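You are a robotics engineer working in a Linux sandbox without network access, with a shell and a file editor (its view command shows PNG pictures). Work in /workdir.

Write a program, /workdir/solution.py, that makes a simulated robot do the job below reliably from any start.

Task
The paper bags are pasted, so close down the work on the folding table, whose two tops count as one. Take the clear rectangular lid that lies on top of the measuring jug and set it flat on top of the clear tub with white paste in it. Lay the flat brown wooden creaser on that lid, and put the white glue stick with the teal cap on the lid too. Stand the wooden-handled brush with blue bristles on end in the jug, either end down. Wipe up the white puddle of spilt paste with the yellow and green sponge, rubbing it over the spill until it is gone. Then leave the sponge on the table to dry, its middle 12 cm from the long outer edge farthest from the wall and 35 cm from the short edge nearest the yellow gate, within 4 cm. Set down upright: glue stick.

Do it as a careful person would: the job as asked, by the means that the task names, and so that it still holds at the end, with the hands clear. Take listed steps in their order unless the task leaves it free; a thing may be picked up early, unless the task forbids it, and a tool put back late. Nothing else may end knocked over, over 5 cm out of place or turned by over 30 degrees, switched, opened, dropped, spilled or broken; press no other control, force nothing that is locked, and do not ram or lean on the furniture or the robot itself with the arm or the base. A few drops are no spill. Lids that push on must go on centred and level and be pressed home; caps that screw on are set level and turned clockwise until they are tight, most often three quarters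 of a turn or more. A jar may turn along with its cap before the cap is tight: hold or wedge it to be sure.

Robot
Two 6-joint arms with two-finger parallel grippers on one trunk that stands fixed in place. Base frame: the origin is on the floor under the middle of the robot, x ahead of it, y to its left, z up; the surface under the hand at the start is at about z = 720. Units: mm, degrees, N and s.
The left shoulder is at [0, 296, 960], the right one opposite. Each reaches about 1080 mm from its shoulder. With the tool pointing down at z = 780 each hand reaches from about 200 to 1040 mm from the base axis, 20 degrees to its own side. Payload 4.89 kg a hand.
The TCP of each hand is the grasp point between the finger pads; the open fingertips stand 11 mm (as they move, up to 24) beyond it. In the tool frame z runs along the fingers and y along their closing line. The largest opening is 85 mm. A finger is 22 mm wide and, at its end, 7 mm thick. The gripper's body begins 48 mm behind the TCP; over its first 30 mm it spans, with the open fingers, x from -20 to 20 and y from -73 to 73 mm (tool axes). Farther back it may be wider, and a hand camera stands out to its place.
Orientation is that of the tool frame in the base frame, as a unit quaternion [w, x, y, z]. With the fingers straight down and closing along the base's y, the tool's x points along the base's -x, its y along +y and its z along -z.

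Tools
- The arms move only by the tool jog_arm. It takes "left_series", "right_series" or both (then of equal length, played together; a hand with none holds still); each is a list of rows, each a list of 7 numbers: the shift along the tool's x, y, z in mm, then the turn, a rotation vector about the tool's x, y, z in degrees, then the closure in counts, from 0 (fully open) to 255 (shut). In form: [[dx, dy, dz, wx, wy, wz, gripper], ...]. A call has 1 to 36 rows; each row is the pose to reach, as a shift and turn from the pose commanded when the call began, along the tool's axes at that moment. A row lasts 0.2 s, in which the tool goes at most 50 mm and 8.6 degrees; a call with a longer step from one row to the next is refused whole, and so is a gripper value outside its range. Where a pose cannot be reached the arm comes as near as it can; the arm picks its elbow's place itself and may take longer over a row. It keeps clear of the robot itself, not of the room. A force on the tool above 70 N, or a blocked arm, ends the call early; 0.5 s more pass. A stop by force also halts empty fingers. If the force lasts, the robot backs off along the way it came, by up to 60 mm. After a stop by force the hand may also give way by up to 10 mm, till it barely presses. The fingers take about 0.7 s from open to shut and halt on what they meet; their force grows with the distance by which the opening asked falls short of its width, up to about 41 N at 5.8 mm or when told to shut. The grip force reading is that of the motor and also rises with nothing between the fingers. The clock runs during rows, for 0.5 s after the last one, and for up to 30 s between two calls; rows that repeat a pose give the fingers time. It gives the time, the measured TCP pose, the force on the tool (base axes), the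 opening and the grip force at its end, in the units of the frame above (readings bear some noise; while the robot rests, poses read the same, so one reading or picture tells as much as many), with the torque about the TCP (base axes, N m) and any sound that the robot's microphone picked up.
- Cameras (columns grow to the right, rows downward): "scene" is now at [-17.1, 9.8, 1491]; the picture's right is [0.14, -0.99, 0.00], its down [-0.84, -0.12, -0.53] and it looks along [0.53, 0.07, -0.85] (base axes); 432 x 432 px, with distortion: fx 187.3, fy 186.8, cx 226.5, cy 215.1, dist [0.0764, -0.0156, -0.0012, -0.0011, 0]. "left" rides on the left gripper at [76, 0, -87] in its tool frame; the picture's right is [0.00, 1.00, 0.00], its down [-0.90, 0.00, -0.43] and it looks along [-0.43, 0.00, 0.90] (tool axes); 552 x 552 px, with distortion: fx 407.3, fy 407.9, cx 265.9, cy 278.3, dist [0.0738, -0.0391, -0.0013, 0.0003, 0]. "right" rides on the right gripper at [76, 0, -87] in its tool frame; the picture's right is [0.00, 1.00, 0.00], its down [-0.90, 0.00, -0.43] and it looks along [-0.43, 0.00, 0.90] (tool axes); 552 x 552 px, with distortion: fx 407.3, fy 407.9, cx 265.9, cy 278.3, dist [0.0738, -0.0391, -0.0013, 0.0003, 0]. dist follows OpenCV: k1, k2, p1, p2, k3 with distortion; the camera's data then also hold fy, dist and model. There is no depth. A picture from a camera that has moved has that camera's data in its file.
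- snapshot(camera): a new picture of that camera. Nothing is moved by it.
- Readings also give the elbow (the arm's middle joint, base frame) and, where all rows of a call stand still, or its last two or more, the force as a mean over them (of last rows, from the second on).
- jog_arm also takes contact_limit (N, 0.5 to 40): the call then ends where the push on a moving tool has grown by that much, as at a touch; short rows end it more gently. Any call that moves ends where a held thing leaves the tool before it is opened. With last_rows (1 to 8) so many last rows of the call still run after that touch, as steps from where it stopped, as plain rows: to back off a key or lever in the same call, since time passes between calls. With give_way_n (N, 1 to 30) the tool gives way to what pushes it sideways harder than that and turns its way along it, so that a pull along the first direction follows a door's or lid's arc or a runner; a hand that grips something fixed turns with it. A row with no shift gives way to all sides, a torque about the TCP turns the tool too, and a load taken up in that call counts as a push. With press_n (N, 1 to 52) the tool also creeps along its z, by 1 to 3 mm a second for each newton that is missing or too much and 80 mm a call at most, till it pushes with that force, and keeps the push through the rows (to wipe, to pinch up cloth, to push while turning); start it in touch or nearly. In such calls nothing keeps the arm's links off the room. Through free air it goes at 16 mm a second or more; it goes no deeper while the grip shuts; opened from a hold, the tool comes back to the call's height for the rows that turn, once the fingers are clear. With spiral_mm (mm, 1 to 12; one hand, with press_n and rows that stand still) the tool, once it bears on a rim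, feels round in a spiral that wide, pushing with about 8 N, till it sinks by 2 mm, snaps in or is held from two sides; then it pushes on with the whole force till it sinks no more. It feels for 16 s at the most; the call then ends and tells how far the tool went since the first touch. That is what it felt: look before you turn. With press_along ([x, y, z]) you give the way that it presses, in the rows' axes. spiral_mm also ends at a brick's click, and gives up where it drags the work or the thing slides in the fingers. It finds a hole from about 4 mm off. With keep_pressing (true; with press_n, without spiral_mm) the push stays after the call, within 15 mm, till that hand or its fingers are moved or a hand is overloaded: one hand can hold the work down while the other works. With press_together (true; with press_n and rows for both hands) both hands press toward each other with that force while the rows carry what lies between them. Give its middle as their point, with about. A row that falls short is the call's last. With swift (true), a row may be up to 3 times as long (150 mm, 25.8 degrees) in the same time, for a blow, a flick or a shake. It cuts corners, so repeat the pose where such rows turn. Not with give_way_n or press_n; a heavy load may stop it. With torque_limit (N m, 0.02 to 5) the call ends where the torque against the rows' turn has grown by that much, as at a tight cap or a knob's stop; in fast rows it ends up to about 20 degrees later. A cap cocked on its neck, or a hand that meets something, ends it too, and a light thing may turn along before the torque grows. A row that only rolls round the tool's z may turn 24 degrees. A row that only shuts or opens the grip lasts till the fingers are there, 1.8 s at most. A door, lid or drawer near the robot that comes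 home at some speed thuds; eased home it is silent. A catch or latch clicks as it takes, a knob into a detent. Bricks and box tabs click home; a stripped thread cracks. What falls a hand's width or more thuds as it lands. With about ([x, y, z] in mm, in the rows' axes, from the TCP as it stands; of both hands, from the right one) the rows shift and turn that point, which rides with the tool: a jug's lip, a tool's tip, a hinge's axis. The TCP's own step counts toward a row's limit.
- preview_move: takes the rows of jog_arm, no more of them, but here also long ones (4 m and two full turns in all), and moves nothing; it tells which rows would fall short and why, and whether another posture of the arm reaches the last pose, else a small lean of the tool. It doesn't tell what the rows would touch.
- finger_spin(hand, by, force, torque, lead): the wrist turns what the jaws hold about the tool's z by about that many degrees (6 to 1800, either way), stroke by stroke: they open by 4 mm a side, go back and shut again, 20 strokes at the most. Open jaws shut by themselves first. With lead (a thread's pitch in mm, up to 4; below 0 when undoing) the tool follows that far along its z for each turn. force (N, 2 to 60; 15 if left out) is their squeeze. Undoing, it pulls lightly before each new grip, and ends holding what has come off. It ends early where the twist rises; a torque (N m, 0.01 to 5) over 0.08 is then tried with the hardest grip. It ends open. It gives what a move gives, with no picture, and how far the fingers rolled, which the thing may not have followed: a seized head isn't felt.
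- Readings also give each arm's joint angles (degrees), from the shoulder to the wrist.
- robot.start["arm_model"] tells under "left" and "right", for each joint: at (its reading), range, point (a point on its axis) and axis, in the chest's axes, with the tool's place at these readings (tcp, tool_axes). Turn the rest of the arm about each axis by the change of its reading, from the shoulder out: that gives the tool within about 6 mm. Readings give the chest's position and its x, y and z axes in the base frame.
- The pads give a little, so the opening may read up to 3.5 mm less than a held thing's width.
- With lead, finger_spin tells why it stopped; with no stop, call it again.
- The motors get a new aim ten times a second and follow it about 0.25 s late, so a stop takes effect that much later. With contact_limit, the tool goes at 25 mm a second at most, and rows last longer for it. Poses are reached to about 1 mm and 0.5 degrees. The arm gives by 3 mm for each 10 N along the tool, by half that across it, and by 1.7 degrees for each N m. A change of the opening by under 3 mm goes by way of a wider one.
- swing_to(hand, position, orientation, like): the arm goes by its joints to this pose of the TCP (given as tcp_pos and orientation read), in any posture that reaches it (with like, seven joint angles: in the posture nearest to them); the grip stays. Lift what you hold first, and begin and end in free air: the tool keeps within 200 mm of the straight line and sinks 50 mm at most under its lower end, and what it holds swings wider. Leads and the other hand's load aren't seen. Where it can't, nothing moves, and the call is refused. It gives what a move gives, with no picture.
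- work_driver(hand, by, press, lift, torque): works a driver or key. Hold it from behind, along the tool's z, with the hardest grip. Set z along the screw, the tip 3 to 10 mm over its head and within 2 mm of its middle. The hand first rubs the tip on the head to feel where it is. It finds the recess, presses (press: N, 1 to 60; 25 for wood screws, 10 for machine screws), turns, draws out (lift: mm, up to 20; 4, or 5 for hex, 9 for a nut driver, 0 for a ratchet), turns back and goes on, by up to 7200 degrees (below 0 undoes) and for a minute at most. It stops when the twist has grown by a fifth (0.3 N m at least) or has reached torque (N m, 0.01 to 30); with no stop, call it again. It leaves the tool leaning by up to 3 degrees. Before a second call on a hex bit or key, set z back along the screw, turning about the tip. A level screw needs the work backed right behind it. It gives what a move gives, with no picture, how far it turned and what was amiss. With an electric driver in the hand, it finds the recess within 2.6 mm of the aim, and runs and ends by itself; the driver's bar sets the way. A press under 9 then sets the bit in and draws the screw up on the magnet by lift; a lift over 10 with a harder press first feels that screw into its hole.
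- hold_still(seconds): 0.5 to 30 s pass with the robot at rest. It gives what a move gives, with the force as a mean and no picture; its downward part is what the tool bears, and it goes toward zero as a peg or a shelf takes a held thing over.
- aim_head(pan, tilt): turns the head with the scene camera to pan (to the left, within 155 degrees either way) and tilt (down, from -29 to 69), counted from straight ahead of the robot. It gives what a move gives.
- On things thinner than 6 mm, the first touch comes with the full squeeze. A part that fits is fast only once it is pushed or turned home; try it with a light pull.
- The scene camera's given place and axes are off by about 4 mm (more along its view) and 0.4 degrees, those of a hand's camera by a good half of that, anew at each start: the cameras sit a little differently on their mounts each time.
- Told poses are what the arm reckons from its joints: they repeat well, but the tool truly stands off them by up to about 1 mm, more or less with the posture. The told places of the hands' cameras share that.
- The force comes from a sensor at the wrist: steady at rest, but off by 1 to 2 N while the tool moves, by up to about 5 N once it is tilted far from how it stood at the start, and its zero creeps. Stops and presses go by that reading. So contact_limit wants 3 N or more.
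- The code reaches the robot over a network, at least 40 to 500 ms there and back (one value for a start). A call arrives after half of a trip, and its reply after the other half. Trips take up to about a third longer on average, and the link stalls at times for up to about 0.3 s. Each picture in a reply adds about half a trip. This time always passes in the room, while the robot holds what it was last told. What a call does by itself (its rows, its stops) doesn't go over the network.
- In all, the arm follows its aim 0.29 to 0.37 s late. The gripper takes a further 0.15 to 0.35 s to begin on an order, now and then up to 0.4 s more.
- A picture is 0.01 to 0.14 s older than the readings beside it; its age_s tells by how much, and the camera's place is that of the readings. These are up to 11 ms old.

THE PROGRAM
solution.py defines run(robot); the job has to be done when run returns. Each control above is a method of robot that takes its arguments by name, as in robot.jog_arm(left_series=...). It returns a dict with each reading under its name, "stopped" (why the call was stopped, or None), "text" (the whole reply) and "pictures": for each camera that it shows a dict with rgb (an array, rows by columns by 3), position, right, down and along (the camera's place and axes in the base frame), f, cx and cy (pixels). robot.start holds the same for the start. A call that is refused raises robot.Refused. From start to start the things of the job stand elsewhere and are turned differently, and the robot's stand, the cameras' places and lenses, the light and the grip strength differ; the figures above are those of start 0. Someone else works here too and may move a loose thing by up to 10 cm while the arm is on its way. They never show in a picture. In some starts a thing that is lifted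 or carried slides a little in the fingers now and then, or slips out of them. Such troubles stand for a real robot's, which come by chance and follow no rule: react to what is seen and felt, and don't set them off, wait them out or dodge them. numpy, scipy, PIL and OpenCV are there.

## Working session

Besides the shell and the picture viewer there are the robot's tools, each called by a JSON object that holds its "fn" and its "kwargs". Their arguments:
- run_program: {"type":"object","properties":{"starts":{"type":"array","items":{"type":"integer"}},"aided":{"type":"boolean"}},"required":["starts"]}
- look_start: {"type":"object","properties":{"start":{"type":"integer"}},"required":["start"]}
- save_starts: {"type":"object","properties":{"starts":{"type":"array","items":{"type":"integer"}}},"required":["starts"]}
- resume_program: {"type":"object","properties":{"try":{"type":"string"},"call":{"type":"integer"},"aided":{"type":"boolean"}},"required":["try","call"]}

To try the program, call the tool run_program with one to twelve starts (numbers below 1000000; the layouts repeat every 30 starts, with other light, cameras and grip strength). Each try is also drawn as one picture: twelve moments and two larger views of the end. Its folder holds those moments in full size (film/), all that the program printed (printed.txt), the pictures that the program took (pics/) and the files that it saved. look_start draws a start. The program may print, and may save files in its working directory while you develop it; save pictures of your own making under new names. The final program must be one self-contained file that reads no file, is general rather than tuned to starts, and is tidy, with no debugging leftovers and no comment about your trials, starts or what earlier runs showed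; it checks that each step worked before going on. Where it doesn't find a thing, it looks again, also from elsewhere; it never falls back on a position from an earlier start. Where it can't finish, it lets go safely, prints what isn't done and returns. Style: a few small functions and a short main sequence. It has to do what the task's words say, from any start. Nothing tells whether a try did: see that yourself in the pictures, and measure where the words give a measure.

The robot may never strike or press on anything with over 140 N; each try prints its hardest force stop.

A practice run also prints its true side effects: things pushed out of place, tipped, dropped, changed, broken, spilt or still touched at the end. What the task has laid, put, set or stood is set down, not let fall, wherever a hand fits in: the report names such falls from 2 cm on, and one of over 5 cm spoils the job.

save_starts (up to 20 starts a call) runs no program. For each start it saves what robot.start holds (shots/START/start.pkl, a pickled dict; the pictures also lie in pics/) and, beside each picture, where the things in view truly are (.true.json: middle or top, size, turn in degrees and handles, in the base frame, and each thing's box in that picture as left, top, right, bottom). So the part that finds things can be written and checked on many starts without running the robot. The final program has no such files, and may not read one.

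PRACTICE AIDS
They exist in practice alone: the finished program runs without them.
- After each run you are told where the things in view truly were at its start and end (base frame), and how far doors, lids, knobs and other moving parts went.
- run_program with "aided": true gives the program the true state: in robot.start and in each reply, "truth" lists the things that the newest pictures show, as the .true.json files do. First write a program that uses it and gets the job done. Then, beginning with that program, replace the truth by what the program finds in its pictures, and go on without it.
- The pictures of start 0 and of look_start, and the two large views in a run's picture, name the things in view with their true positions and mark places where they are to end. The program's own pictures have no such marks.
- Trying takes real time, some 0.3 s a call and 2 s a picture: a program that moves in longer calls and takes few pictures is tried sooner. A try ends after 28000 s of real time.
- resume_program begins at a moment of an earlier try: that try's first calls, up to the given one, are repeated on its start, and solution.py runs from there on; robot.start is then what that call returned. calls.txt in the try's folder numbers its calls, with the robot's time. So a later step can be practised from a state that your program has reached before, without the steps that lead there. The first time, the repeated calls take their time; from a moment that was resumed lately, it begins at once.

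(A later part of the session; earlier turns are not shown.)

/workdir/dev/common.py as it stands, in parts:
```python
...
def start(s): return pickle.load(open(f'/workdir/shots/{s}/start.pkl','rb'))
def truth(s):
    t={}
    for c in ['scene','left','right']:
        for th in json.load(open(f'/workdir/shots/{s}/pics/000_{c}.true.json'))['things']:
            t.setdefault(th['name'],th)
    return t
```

View /workdir/dev/m0.png

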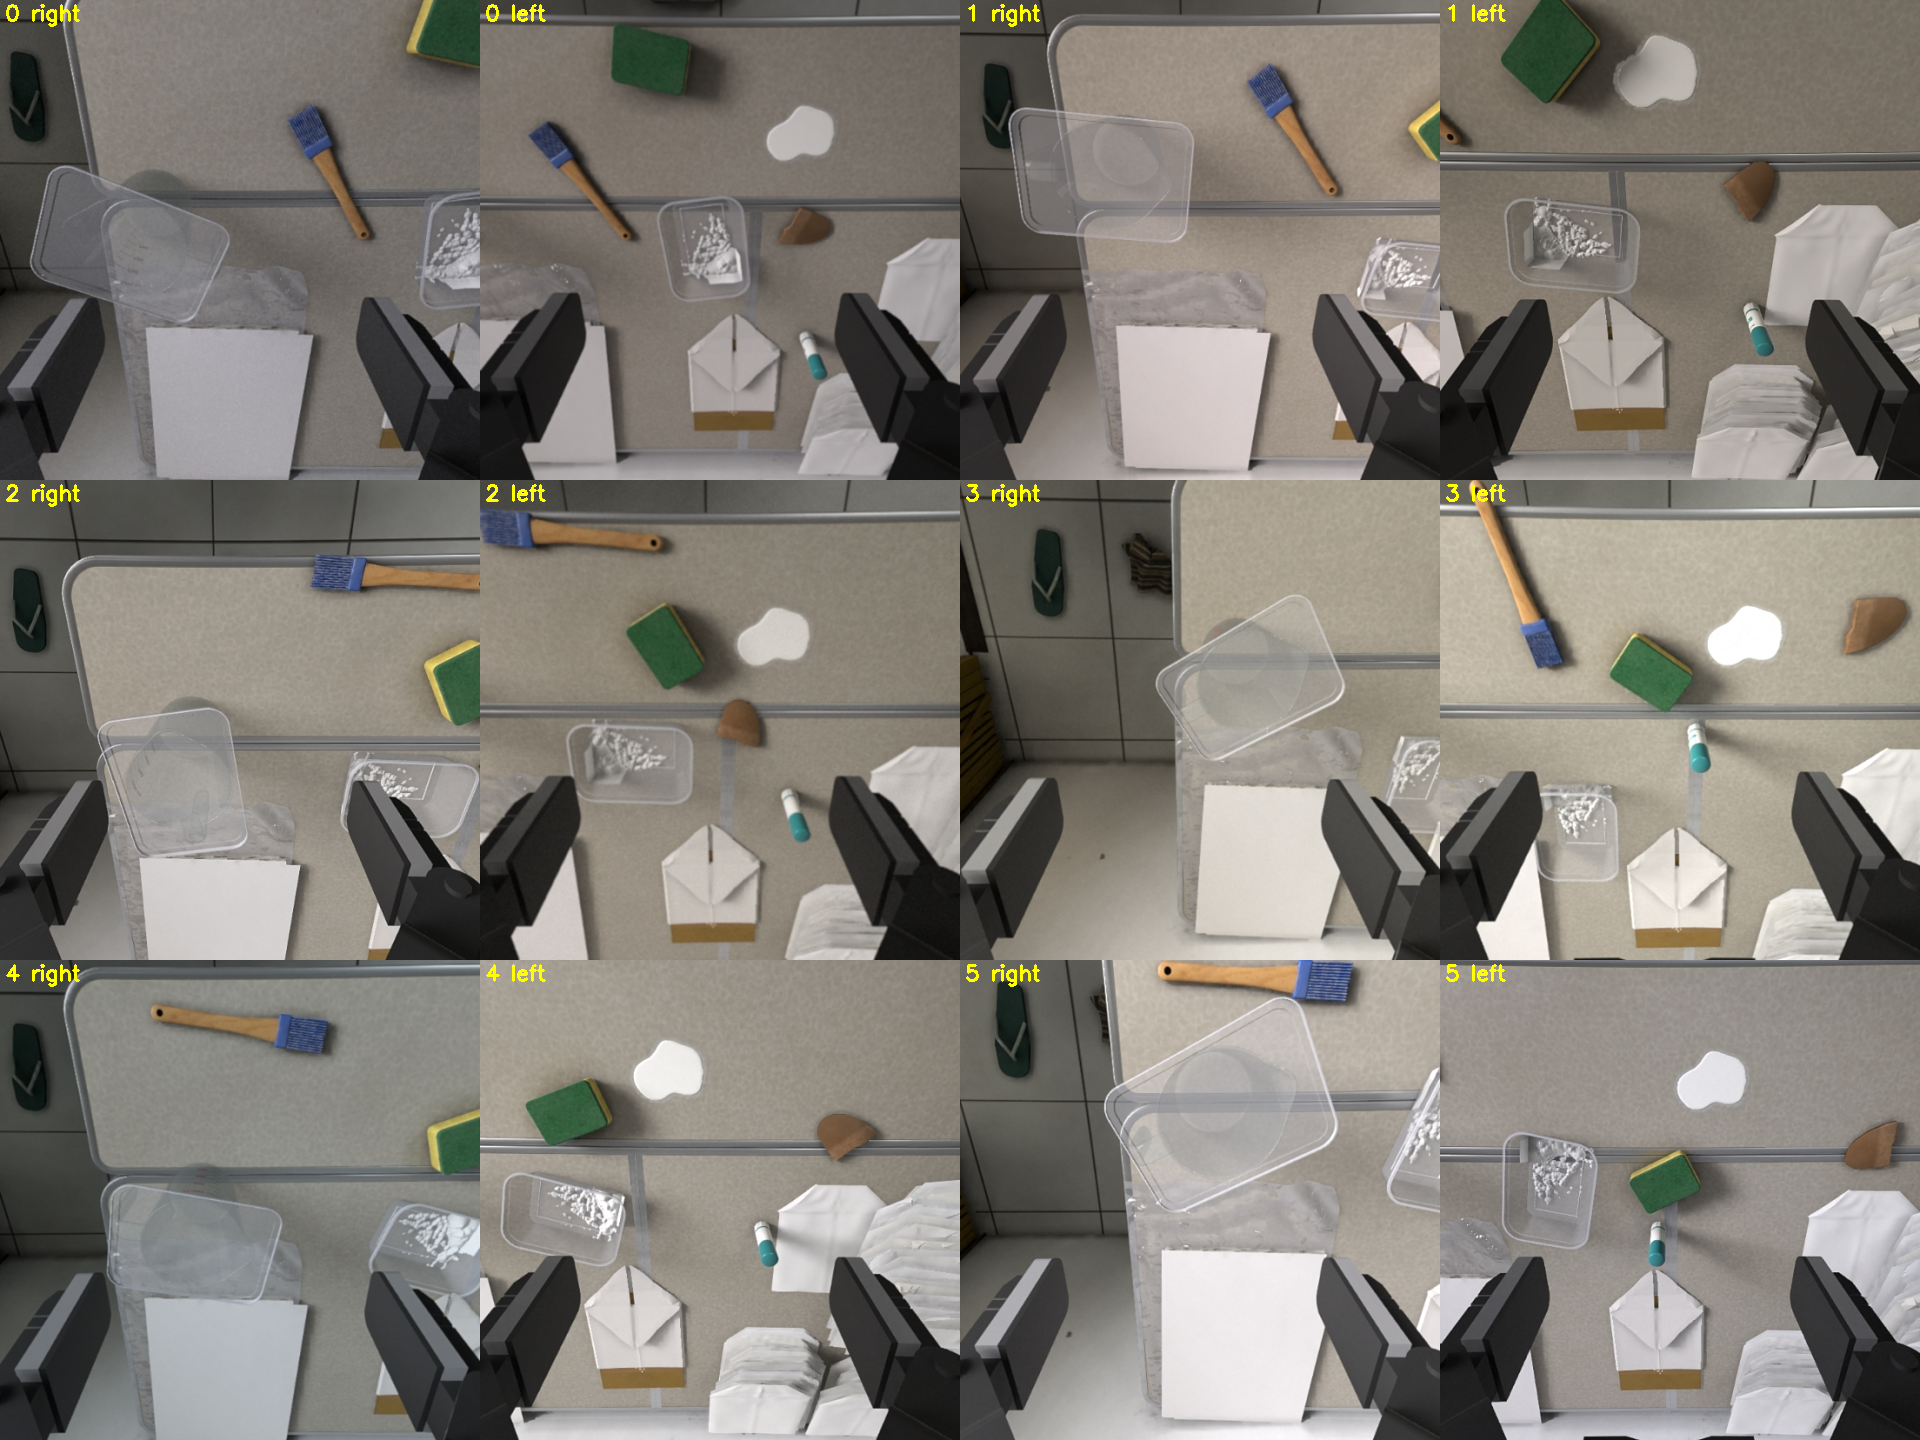

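```bash
cd /workdir; cat > dev/base0.py <<'E'
import numpy as np, cv2, pickle, time
from scipy.spatial.transform import Rotation as Rot

def quat_to_R(q): return Rot.from_quat([q[1],q[2],q[3],q[0]]).as_matrix()
def R_to_quat(R):
    q=Rot.from_matrix(R).as_quat(); return [float(q[3]),float(q[0]),float(q[1]),float(q[2])]
DOWN=np.diag([-1.,1,-1])
def Rz(a): return Rot.from_euler('z',a,degrees=True).as_matrix()
def Ry(a): return Rot.from_euler('y',a,degrees=True).as_matrix()
def Rx(a): return Rot.from_euler('x',a,degrees=True).as_matrix()
def tool(yaw=0,pitch=0):
    # pitch>0: fingers point forward (along yaw), camera below ; pitch<0 fingers point back, camera above
    return Rz(yaw)@Ry(-pitch)@DOWN
class Bot:
    def __init__(s,robot):
        s.r=robot; s.last=robot.start; s.grip={'left':0,'right':0}; s.truth={}; s.note(robot.start); s.shots=[]
    def note(s,r):
        s.last=r
        for t in r.get('truth',[]) or []:
            s.truth[t['name']]=t
        return r
    def pose(s,h): return np.array(s.last[h+'_tcp_pos'],float),quat_to_R(s.last[h+'_orientation'])
    def rows(s,h,way,step=45,turn=8):
        p0,R0=s.pose(h); rows=[]; p,R=p0,R0
        for (q,Q,g) in way:
            q=p if q is None else np.array(q,float); Q=R if Q is None else Q
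            g=s.grip[h] if g is None else g
            rv=Rot.from_matrix(R.T@Q).as_rotvec()
            n=int(max(1,np.ceil(np.linalg.norm(q-p)/step),np.ceil(np.degrees(np.linalg.norm(rv))/turn)))
            for i in range(1,n+1):
                pi=p+(q-p)*i/n; Ri=R@Rot.from_rotvec(rv*i/n).as_matrix()
                rows.append([*map(float,R0.T@(pi-p0)),*map(float,np.degrees(Rot.from_matrix(R0.T@Ri).as_rotvec())),int(g)])
            p,R=q,Q; s.grip[h]=g
        return rows
    def path(s,h,way,step=45,turn=8,**kw):
        rows=s.rows(h,way,step,turn)
        t=time.time()
        r=s.note(s.r.jog_arm(**{h+'_series':rows},**kw))
        print(h,len(rows),'rows',r[h+'_tcp_pos'],r[h+'_force'],'w',r[h+'_width'],r[h+'_grip_force'],'stop',r['stopped'],list(r.get('pictures',{})),round(time.time()-t,1))
        return r
    def move(s,h,p=None,R=None,g=None,**kw): return s.path(h,[(p,R,g)],**kw)
    def swing(s,h,p,R,**kw):
        r=s.note(s.r.swing_to(hand=h,position=[float(x) for x in p],orientation=R_to_quat(R),**kw))
        print('swing',h,r[h+'_tcp_pos'],r[h+'_joint angles'],r['stopped']); return r
    def snap(s,c): return s.note(s.r.snapshot(camera=c))['pictures'][c]
def cam_pose(target,dist,yaw,elev):
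    # tool pose so that hand camera looks at target from dist, with view direction pitch elev below the horizon, heading yaw
    R=tool(yaw,(90-elev)-25.5)
    along=R@np.array([-0.43,0,0.903])
    return np.array(target)-dist*along-R@np.array([76,0,-87.]),R
E
cat dev/base0.py - > solution.py <<'E'
def run(robot):
    b=Bot(robot); T=b.truth
    print(robot.start.keys())
    lid=np.array(T['tub lid']['centre']); tub=np.array(T['paste tub']['centre'])
    p,R=cam_pose(lid,260,0,90); r=b.move('right',p,R); print(r['text']); print(r.keys())
    p,R=cam_pose(lid,220,0,55); b.move('right',p,R)
    # side views with the camera above the fingers
    for pitch,d in ((-45,170),(-60,170)):
        R=tool(180-23,pitch)
        along=R@np.array([-0.43,0,0.903])
        p=lid-(d+90)*along-R@np.array([76,0,-87.])
        print(robot.preview_move(right_series=b.rows('right',[(p,R,None)]))['text'])
    p,R=cam_pose(lid,260,-23,35); print(robot.preview_move(right_series=b.rows('right',[(p,R,None)]))['text']); b.move('right',p,R)
    p,R=cam_pose(lid+[0,0,10],260,-23,12); print(robot.preview_move(right_series=b.rows('right',[(p,R,None)]))['text']); b.move('right',p,R)
    b.move('right',[450,-350,1100],tool())
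    p,R=cam_pose(tub,260,0,90); b.move('left',p,R)
    p,R=cam_pose(tub,260,0,45); b.move('left',p,R)
    b.move('left',[550,150,1000],tool())
    for n,d in (('wooden creaser',200),('glue stick',260),('paste brush',280),('sponge',250)):
        p,R=cam_pose(T[n]['centre'],d,0,90 if n!='glue stick' else 60); b.move('left',p,R)
        b.move('left',p+[0,0,120],tool())
E
```

```text
(no output)
```

{"fn": "run_program", "kwargs": {"starts": [0], "aided": true}}

```text
start 0: the program ran to its end; ended at 31 s after 20 calls; force stops 0; side effects: sponge was laid on the spill, not wiped over it; picture: runs/003_start0/film.png
truly, at the start (base frame, mm): tub lid middle [593.0, -364.0, 868.0], turned 67.0 degrees; paste tub middle [646.0, 68.0, 747.0], turned -173.0 degrees; wooden creaser middle [626.0, 226.0, 724.0], turned 30.0 degrees; glue stick middle [854.0, 260.0, 768.0], turned 28.0 degrees; paste brush middle [557.0, -116.0, 726.0], turned -148.0 degrees; measuring jug middle [599.0, -351.0, 792.0], turned 67.0 degrees; sponge middle [385.0, -2.0, 736.0]; folding table top [761.0, 150.0, 720.0], turned -90.0 degrees
truly, at the end (base frame, mm): tub lid middle [593.0, -364.0, 868.0], turned 67.0 degrees; paste tub middle [646.0, 68.0, 747.0], turned -173.0 degrees; wooden creaser middle [626.0, 226.0, 724.0], turned 30.0 degrees; glue stick middle [854.0, 260.0, 768.0], turned 28.0 degrees; paste brush middle [557.0, -116.0, 726.0], turned -148.0 degrees; measuring jug middle [599.0, -351.0, 792.0], turned 67.0 degrees; sponge middle [385.0, -2.0, 736.0]; folding table top [761.0, 150.0, 720.0], turned -90.0 degrees
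tcp_pos: [468.0, 75.7, 1176.3]
left_orientation: [0.0, 0.0, 1.0, 0.0]
left_force: [-0.4, -0.4, 0.5]
left_wrist_torque: [0.05, -0.06, -0.01]
left_width: 85.2
left_grip_force: 0.0
left_joint angles: [25.6, 3.5, 0.0, 81.4, 85.0, 90.0, 25.6]
left_elbow: [81.0, 402.0, 1384.0]
right_tcp_pos: [624.3, -363.3, 1016.8]
right_orientation: [-0.221, 0.0, 0.975, 0.0]
right_force: [0.9, 0.1, 0.7]
right_wrist_torque: [0.02, 0.09, 0.01]
right_width: 85.2
right_grip_force: 0.1
right_joint angles: [-6.7, 25.2, 0.0, 74.7, 74.5, 92.8, -6.0]
right_elbow: [240.0, -433.8, 1345.1]
right joints allow a turn about the tool's z of: [180.0, -170.0]
chest position: [0.0, 0.1, 960.0]
chest axes: [[1.0, 0.0, 0.0], [0.0, 1.0, -0.0001], [0.0, 0.0001, 1.0]]
head pan, tilt: [8.1, 57.9]
dict_keys(['stopped', 'text', 'time', 'left_tcp_pos', 'left_orientation', 'left_force', 'left_wrist_torque', 'left_width', 'left_grip_force', 'left_joint angles', 'left_elbow', 'right_tcp_pos', 'right_orientation', 'right_force', 'right_wrist_torque', 'right_width', 'right_grip_force', 'right_joint angles', 'right_elbow', "right joints allow a turn about the tool's z of", 'chest position', 'chest axes', 'head pan, tilt', 'truth', 'pictures'])
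right 5 rows [555.9, -364.5, 974.7] [-0.4, -0.3, -0.1] w 85.2 0.0 stop None [] 2.3
every row is in reach
every row is in reach
every row is in reach
right 4 rows [496.8, -323.3, 979.5] [-1.2, -1.0, -0.7] w 85.2 0.1 stop None [] 1.7
every row is in reach
right 3 rows [465.5, -309.7, 939.8] [-2.4, -3.2, -0.3] w 85.2 0.2 stop None [] 2.0
right 8 rows [449.3, -350.7, 1100.2] [0.3, 0.0, 0.6] w 85.2 0.1 stop None [] 3.2
left 8 rows [677.6, 67.9, 895.9] [-0.7, -0.1, -0.3] w 85.2 0.1 stop None [] 3.8
left 6 rows [562.7, 68.2, 874.5] [0.5, -0.7, 0.9] w 85.2 0.0 stop None [] 3.3
left 4 rows [549.6, 149.4, 999.4] [0.0, -0.7, 0.1] w 85.2 0.1 stop None [] 2.0
left 6 rows [657.3, 225.7, 812.4] [-0.8, 0.3, 0.1] w 85.2 0.2 stop None [] 2.4
left 4 rows [656.1, 225.3, 932.8] [0.3, -0.1, -0.4] w 85.2 0.0 stop None [] 2.9
left 4 rows [807.4, 259.9, 913.1] [0.3, -0.4, 0.1] w 85.2 0.1 stop None [] 2.3
left 3 rows [805.5, 260.3, 1031.8] [-0.7, 0.0, 0.2] w 85.2 0.0 stop None [] 1.6
left 11 rows [587.7, -115.1, 895.2] [-0.3, 0.4, -0.1] w 85.2 0.1 stop None [] 4.6
left 4 rows [588.5, -115.8, 1014.7] [-0.2, -0.5, 0.6] w 85.2 0.0 stop None [] 2.7
left 6 rows [415.9, -2.2, 875.8] [-0.6, 0.3, 0.3] w 85.2 0.2 stop None [] 2.1
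left 4 rows [416.9, -1.6, 995.2] [0.1, 0.1, 0.1] w 85.2 0.1 stop None [] 1.7
```

```bash
cd /workdir; cat dev/base0.py - > solution.py <<'E'
def run(robot):
    b=Bot(robot); T=b.truth
    lid=np.array(T['tub lid']['centre']); tub=np.array(T['paste tub']['centre'])
    def look(h,p,R):
        b.move(h,p,R); robot.hold_still(seconds=0.5); t=time.time(); b.snap(h); print('snap',time.time()-t)
    look('right',*cam_pose(lid,260,0,90))
    look('right',*cam_pose(lid,220,0,55))
    look('right',*cam_pose(lid,230,-23,30))
    look('right',*cam_pose(lid+[0,0,-20],260,-23,8))
    b.move('right',[450,-350,1100],tool())
    look('left',*cam_pose(tub,230,0,90))
    look('left',*cam_pose(tub,230,0,45))
    b.move('left',[550,150,1000],tool())
    for n,d in (('wooden creaser',170),('glue stick',220),('paste brush',260),('sponge',220)):
        p,R=cam_pose(T[n]['centre'],d,0,90 if n!='glue stick' else 55); look('left',p,R)
        b.move('left',p+[0,0,120],tool())
    look('left',*cam_pose(T['wooden creaser']['centre'],200,0,45))
    b.move('left',[550,150,1000],tool())
    look('left',*cam_pose(T['sponge']['centre'],230,-45,50))
E
```

```text
(no output)
```

{"fn": "run_program", "kwargs": {"starts": [0], "aided": true}}

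```text
start 0: the program crashed; ended at 3 s after 3 calls; force stops 0; side effects: sponge was laid on the spill, not wiped over it; picture: runs/004_start0/film.png
truly, at the start (base frame, mm): tub lid middle [593.0, -364.0, 868.0], turned 67.0 degrees; paste tub middle [646.0, 68.0, 747.0], turned -173.0 degrees; wooden creaser middle [626.0, 226.0, 724.0], turned 30.0 degrees; glue stick middle [854.0, 260.0, 768.0], turned 28.0 degrees; paste brush middle [557.0, -116.0, 726.0], turned -148.0 degrees; measuring jug middle [599.0, -351.0, 792.0], turned 67.0 degrees; sponge middle [385.0, -2.0, 736.0]; folding table top [761.0, 150.0, 720.0], turned -90.0 degrees
truly, at the end (base frame, mm): tub lid middle [593.0, -364.0, 868.0], turned 67.0 degrees; paste tub middle [646.0, 68.0, 747.0], turned -173.0 degrees; wooden creaser middle [626.0, 226.0, 724.0], turned 30.0 degrees; glue stick middle [854.0, 260.0, 768.0], turned 28.0 degrees; paste brush middle [557.0, -116.0, 726.0], turned -148.0 degrees; measuring jug middle [599.0, -351.0, 792.0], turned 67.0 degrees; sponge middle [385.0, -2.0, 736.0]; folding table top [761.0, 150.0, 720.0], turned -90.0 degrees; clear plastic wrapper middle [937.0, -292.0, 720.0]
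right 5 rows [624.3, -363.3, 1016.8] [0.9, 0.1, 0.7] w 85.2 0.1 stop None [] 4.5
snap 2.0811996459960938
Traceback (most recent call last):
  File "solution.py", line 57, in run
    look('right',*cam_pose(lid,220,0,55))
    ~~~~^^^^^^^^^^^^^^^^^^^^^^^^^^^^^^^^^
  File "solution.py", line 55, in look
    b.move(h,p,R); robot.hold_still(seconds=0.5); t=time.time(); b.snap(h); print('snap',time.time()-t)
    ~~~~~~^^^^^^^
  File "solution.py", line 41, in move
    def move(s,h,p=None,R=None,g=None,**kw): return s.path(h,[(p,R,g)],**kw)
                                                    ~~~~~~^^^^^^^^^^^^^^^^^^
  File "solution.py", line 36, in path
    rows=s.rows(h,way,step,turn)
  File "solution.py", line 24, in rows
    p0,R0=s.pose(h); rows=[]; p,R=p0,R0
          ~~~~~~^^^
  File "solution.py", line 22, in pose
    def pose(s,h): return np.array(s.last[h+'_tcp_pos'],float),quat_to_R(s.last[h+'_orientation'])
                                   ~~~~~~^^^^^^^^^^^^^^
KeyError: 'right_tcp_pos'
```

```bash
cd /workdir; sed -i 's/        s.last=r$/        s.last={**s.last,**r}/' dev/base0.py solution.py; ls -R runs/004_start0; cat runs/004_start0/calls.txt
```

```text
runs/004_start0:
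calls.txt
film
film.png
pics
printed.txt
solution.py

runs/004_start0/film:
00_0s.png
01_0s.png
02_0s.png
03_0s.png
04_0s.png
05_0s.png
06_3s.png
07_3s.png
08_3s.png
09_3s.png
10_3s.png
11_3s.png

runs/004_start0/pics:
000_left.json
000_left.png
000_right.json
000_right.png
000_scene.json
000_scene.png
003_right.json
003_right.png
1 1.8 s jog_arm
2 3.0 s hold_still
3 3.1 s snapshot
```

{"fn": "run_program", "kwargs": {"starts": [0], "aided": true}}

```text
start 0: the program ran to its end; ended at 55 s after 43 calls; force stops 0; side effects: sponge was laid on the spill, not wiped over it; picture: runs/005_start0/film.png
truly, at the start (base frame, mm): tub lid middle [593.0, -364.0, 868.0], turned 67.0 degrees; paste tub middle [646.0, 68.0, 747.0], turned -173.0 degrees; wooden creaser middle [626.0, 226.0, 724.0], turned 30.0 degrees; glue stick middle [854.0, 260.0, 768.0], turned 28.0 degrees; paste brush middle [557.0, -116.0, 726.0], turned -148.0 degrees; measuring jug middle [599.0, -351.0, 792.0], turned 67.0 degrees; sponge middle [385.0, -2.0, 736.0]; folding table top [761.0, 150.0, 720.0], turned -90.0 degrees
truly, at the end (base frame, mm): tub lid middle [593.0, -364.0, 868.0], turned 67.0 degrees; paste tub middle [646.0, 68.0, 747.0], turned -173.0 degrees; wooden creaser middle [626.0, 226.0, 724.0], turned 30.0 degrees; glue stick middle [854.0, 260.0, 768.0], turned 28.0 degrees; paste brush middle [557.0, -116.0, 726.0], turned -148.0 degrees; measuring jug middle [599.0, -351.0, 792.0], turned 67.0 degrees; sponge middle [385.0, -2.0, 736.0]; folding table top [761.0, 150.0, 720.0], turned -90.0 degrees
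right 5 rows [624.1, -363.3, 1016.5] [0.8, 0.5, 1.0] w 85.2 0.1 stop None [] 5.5
snap 2.3513360023498535
right 5 rows [557.0, -364.9, 975.0] [-0.7, 0.0, 0.7] w 85.2 0.1 stop None [] 5.8
snap 2.2266244888305664
right 5 rows [511.9, -329.4, 954.6] [-1.0, -1.6, -0.6] w 85.2 0.0 stop None [] 5.0
snap 3.033773183822632
right 3 rows [461.5, -309.0, 899.9] [-2.2, -3.4, -0.8] w 85.2 0.1 stop None [] 4.6
snap 2.0347323417663574
right 8 rows [449.7, -350.7, 1099.8] [0.2, 0.2, 0.1] w 85.2 0.1 stop None [] 7.6
left 9 rows [677.2, 67.5, 866.1] [-0.5, 0.3, 0.4] w 85.2 0.1 stop None [] 6.8
snap 1.6483206748962402
left 6 rows [584.5, 68.6, 852.8] [0.3, -1.0, 0.6] w 85.2 0.0 stop None [] 3.8
snap 1.3742246627807617
left 4 rows [550.2, 150.1, 999.8] [-0.5, -0.4, 0.1] w 85.2 0.1 stop None [] 2.4
left 6 rows [656.6, 225.9, 781.7] [-0.7, 0.0, 0.3] w 85.2 0.0 stop None [] 3.7
snap 1.4402213096618652
left 4 rows [656.2, 225.3, 903.4] [-0.1, -0.1, 0.0] w 85.2 0.0 stop None [] 3.2
left 4 rows [817.9, 259.5, 874.5] [0.0, -0.2, 0.6] w 85.2 0.0 stop None [] 2.8
snap 1.5611472129821777
left 3 rows [816.5, 260.2, 994.5] [0.1, 0.1, 0.2] w 85.2 0.0 stop None [] 2.1
left 11 rows [589.0, -117.7, 874.7] [-0.2, 0.1, 0.2] w 85.2 0.1 stop None [] 6.0
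snap 1.4810585975646973
left 4 rows [588.7, -114.9, 994.6] [-0.5, -0.5, 0.1] w 85.2 0.2 stop None [] 4.1
left 6 rows [415.2, -1.3, 845.8] [-0.4, 0.2, 0.5] w 85.2 0.0 stop None [] 3.0
snap 1.1662297248840332
left 4 rows [417.8, -2.5, 964.9] [-0.9, -0.5, 0.1] w 85.2 0.0 stop None [] 2.0
left 8 rows [585.1, 225.9, 809.2] [-0.6, -0.9, 1.3] w 85.2 0.0 stop None [] 3.0
snap 1.3516628742218018
left 5 rows [549.4, 150.1, 1000.1] [-1.0, 0.4, 0.4] w 85.2 0.1 stop None [] 2.4
left 7 rows [347.2, 36.6, 847.1] [-0.1, -0.2, 0.5] w 85.2 0.1 stop None [] 3.0
snap 1.478395700454712
```

```bash
cd /workdir; cat > dev/mont.py <<'E'
import sys,cv2,numpy as np,glob,os
out,cols,size=sys.argv[1],int(sys.argv[2]),int(sys.argv[3])
ims=[]
for f in sys.argv[4:]:
    im=cv2.imread(f); im=cv2.resize(im,(size,int(size*im.shape[0]/im.shape[1])),interpolation=cv2.INTER_CUBIC if size>im.shape[1] else cv2.INTER_AREA)
    cv2.putText(im,os.path.basename(f)[:-4],(4,16),0,0.5,(0,255,255),1); ims.append(im)
H=max(i.shape[0] for i in ims); ims=[np.pad(i,((0,H-i.shape[0]),(0,0),(0,0))) for i in ims]
while len(ims)%cols: ims.append(np.zeros_like(ims[0]))
cv2.imwrite(out,np.vstack([np.hstack(ims[i:i+cols]) for i in range(0,len(ims),cols)]))
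E
ls runs/005_start0/pics/*.png; f=(runs/005_start0/pics/*.png); python3 dev/mont.py dev/a.png 2 900 ${f[@]:3:4};  python3 dev/mont.py dev/b.png 4 500 ${f[@]:7:8}
```

```text
runs/005_start0/pics/000_left.png
runs/005_start0/pics/000_right.png
runs/005_start0/pics/000_scene.png
runs/005_start0/pics/003_right.png
runs/005_start0/pics/007_right.png
runs/005_start0/pics/010_right.png
runs/005_start0/pics/014_right.png
runs/005_start0/pics/019_left.png
runs/005_start0/pics/022_left.png
runs/005_start0/pics/027_left.png
runs/005_start0/pics/032_left.png
runs/005_start0/pics/037_left.png
runs/005_start0/pics/042_left.png
runs/005_start0/pics/047_left.png
runs/005_start0/pics/052_left.png
```

View /workdir/dev/a.png

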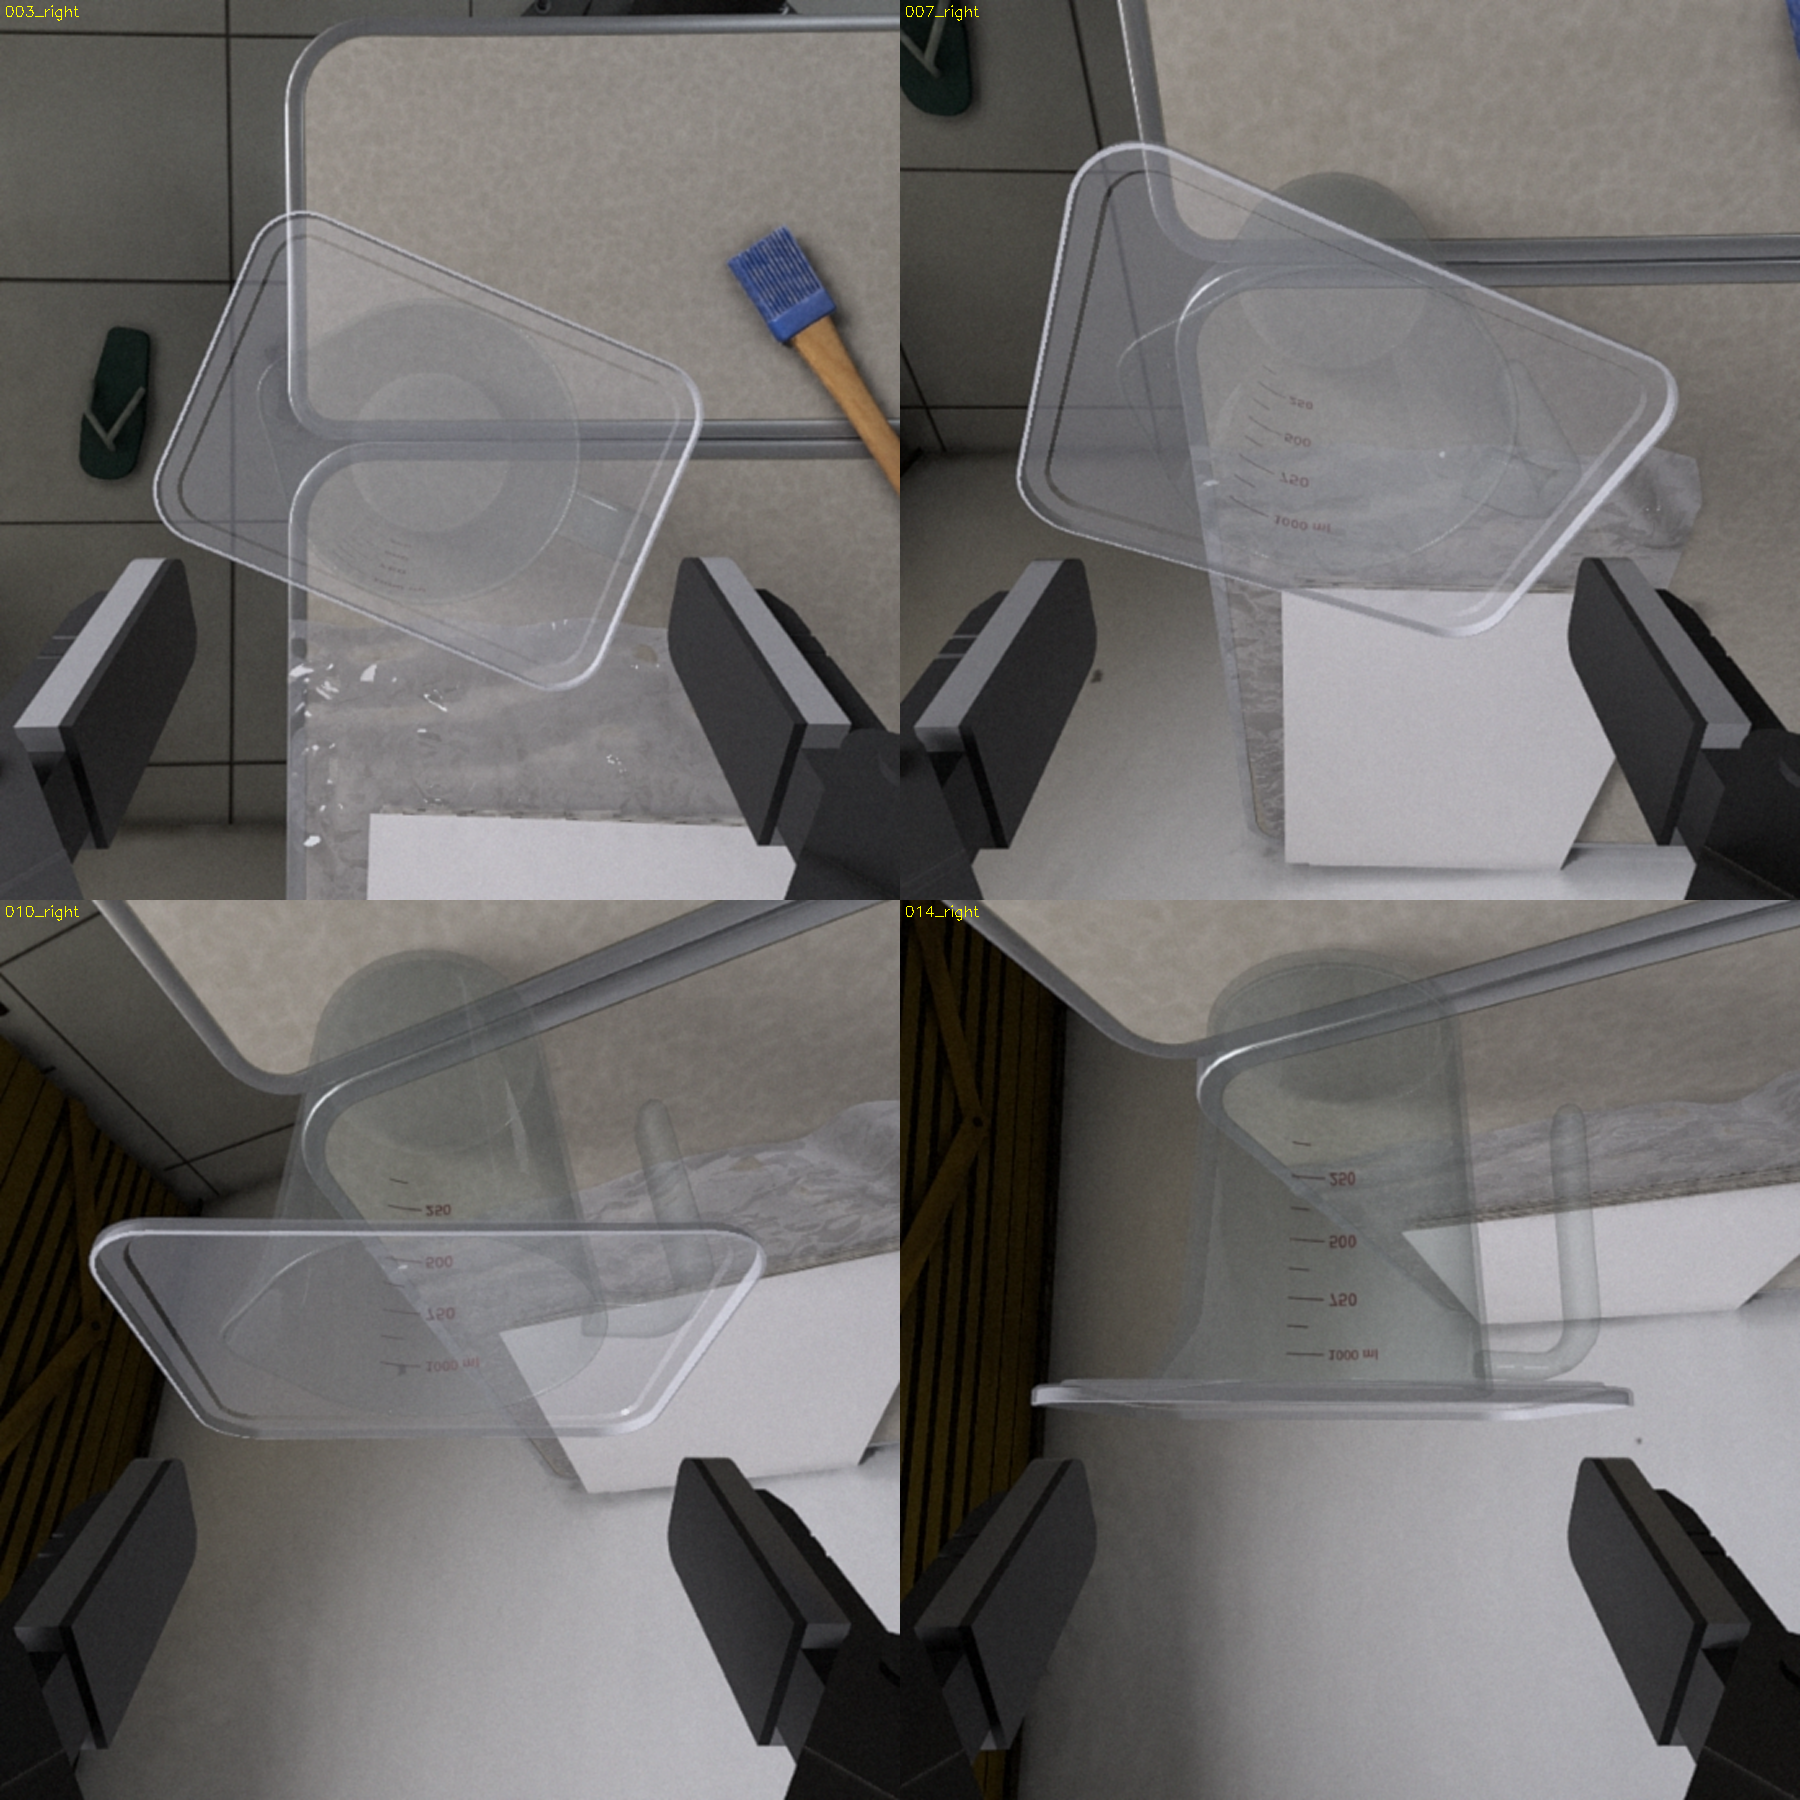

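View /workdir/dev/b.png

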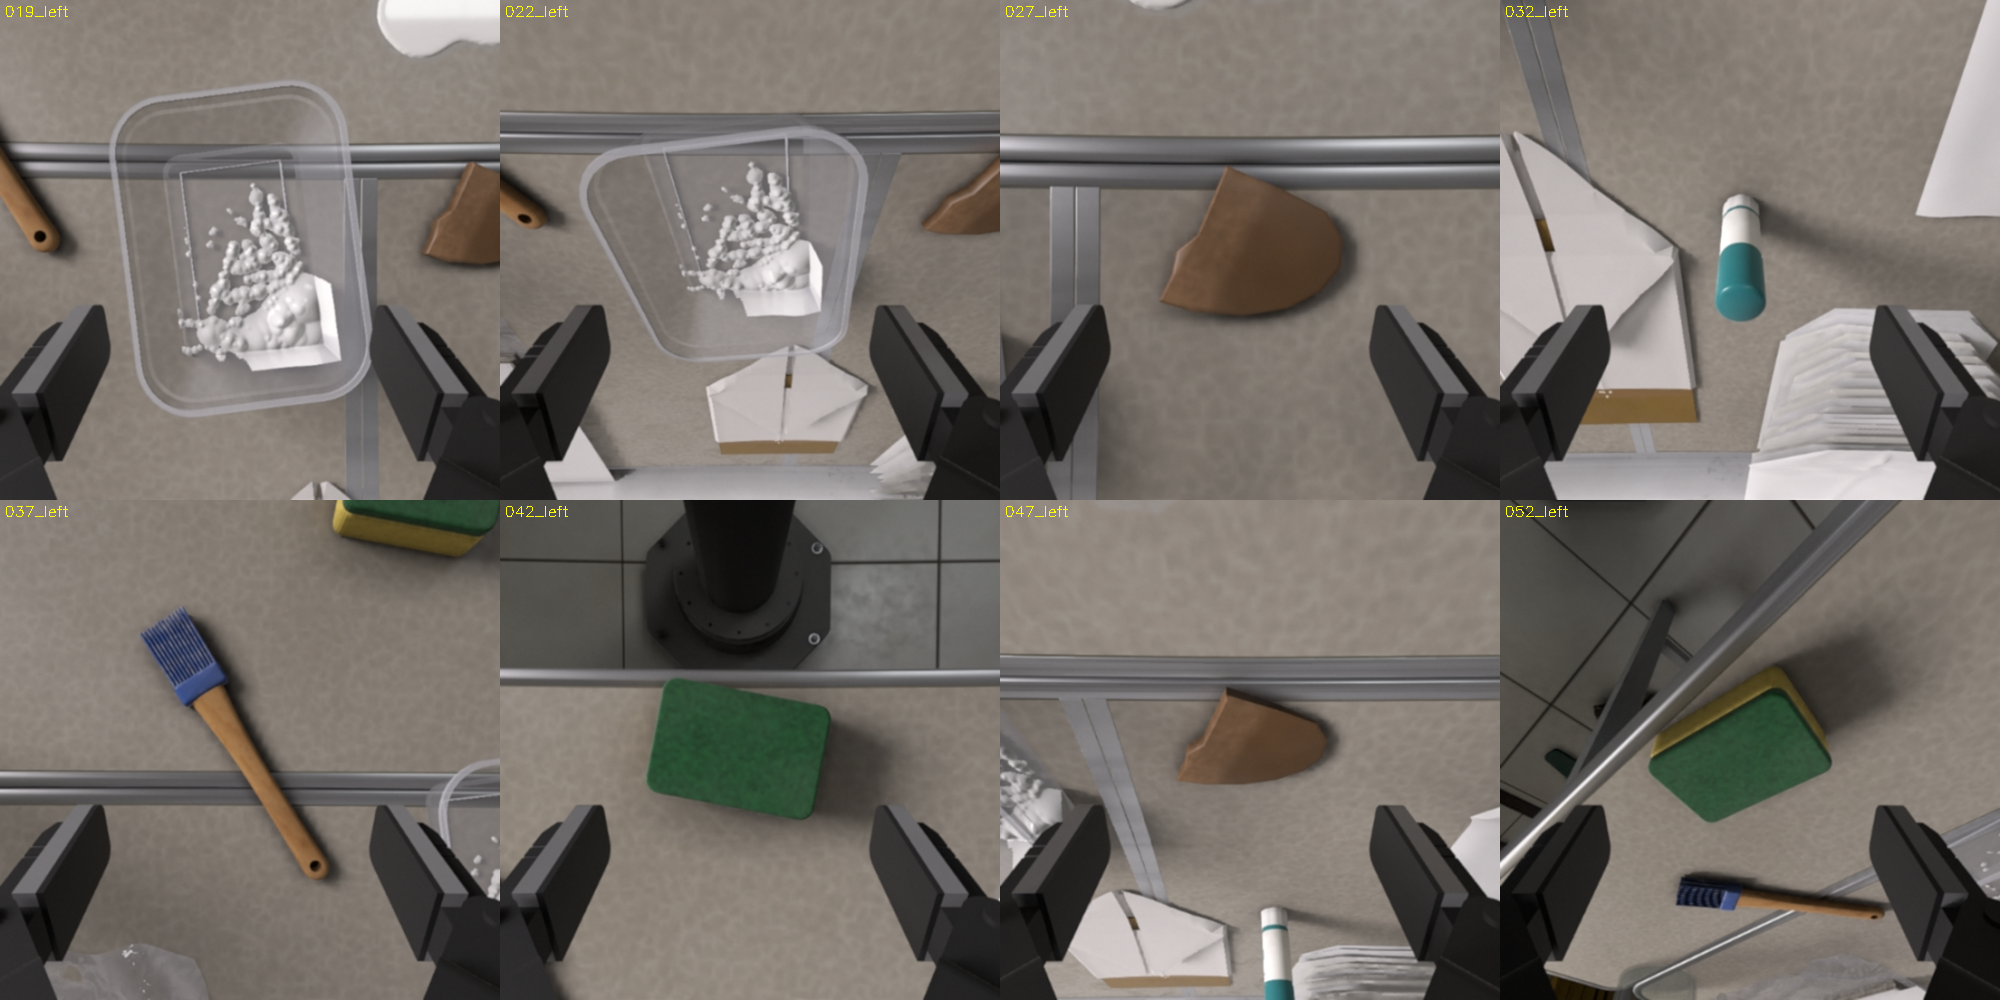

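```bash
cd /workdir; python3 -c "
import cv2,numpy as np
a=cv2.imread('runs/005_start0/pics/014_right.png')[270:340,60:200]
b=cv2.imread('runs/005_start0/pics/014_right.png')[270:340,340:480]
c=cv2.imread('runs/005_start0/pics/010_right.png')[180:250,40:180]
d=cv2.imread('runs/005_start0/pics/010_right.png')[270:340,320:460]
im=np.vstack([np.hstack([a,b]),np.hstack([c,d])])
im=cv2.resize(im,None,fx=6,fy=6,interpolation=cv2.INTER_CUBIC)
im=np.clip((im.astype(float)-40)*1.6,0,255).astype(np.uint8)
cv2.imwrite('dev/a.png',im)
"
```

```text
(no output)
```

View /workdir/dev/a.png

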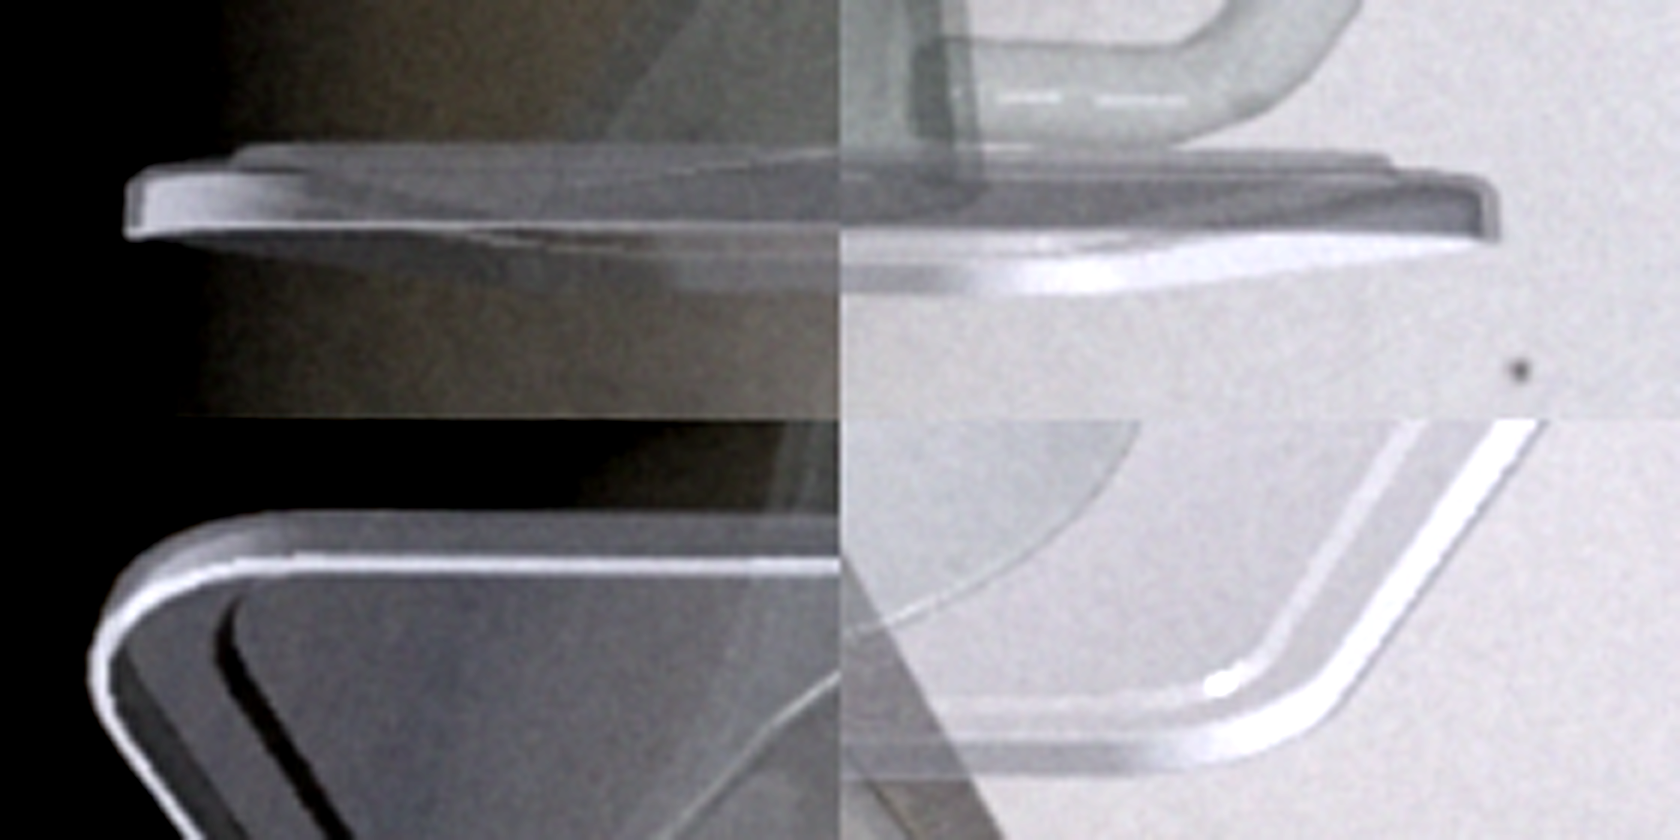

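```bash
cd /workdir; python3 - <<'E'
s=open('dev/base0.py').read()
s=s.replace("s.last=robot.start; s.grip","s.last=robot.start; s.cmd={}; s.grip")
s=s.replace("p0,R0=s.pose(h); rows=[]","p0,R0=s.cmd.get(h) or s.pose(h); rows=[]")
s=s.replace("        return rows\n","        s.end=(p,R)\n        return rows\n")
s=s.replace("        print(h,len(rows)","        s.cmd[h]=s.end if not r['stopped'] and 'press_n' not in kw else None\n        print(h,len(rows)")
s=s.replace("        print('swing'","        s.cmd[h]=None\n        print('swing'")
s=s.replace("    def snap(","    def hold(s,t=0.5): return s.note(s.r.hold_still(seconds=t))\n    def snap(")
open('dev/base0.py','w').write(s)
E
cat dev/base0.py - > solution.py <<'E'
def run(robot):
    b=Bot(robot); T=b.truth; h='right'
    lid=np.array(T['tub lid']['centre']); yaw=T['tub lid']['yaw']
    for g in (255,200,128,0):
        b.move(h,[440,-200,770],tool(),g); b.path(h,[(None,None,g)]*3)
        r=b.move(h,[440,-200,720],contact_limit=3,step=2); print(r['text'][:300]); r=b.hold(); print('table',g,r['right_tcp_pos'],r['right_force'],r['right_width'])
        b.move(h,[440,-200,770])
    b.move(h,[440,-200,950],None,255)
    R=tool(yaw-90+90)  # closing along the lid's short axis
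    b.move(h,lid+[0,0,80],R)
    b.move(h,lid+[0,0,35],R)
    b.move(h,lid+[0,0,10],contact_limit=3,step=1); r=b.hold(); print('lid',r['right_tcp_pos'],r['right_force']); z=r['right_tcp_pos'][2]
    b.snap(h); print(T['tub lid'])
    n=Rz(yaw)@[0,1,0]
    b.move(h,lid+[0,0,60],None,205)
    p=lid+n*65.5
    b.move(h,[p[0],p[1],z+15]); b.move(h,[p[0],p[1],z+2],step=4); b.hold(); b.snap(h); print(T['tub lid'])
    b.path(h,[(None,None,255)]*4); b.snap(h); print(T['tub lid'])
    b.move(h,[p[0],p[1],z+25],step=5); b.hold(); b.snap(h); print(T['tub lid'])
    b.hold(3); b.snap(h); print(T['tub lid'])
E
```

```text
(no output)
```

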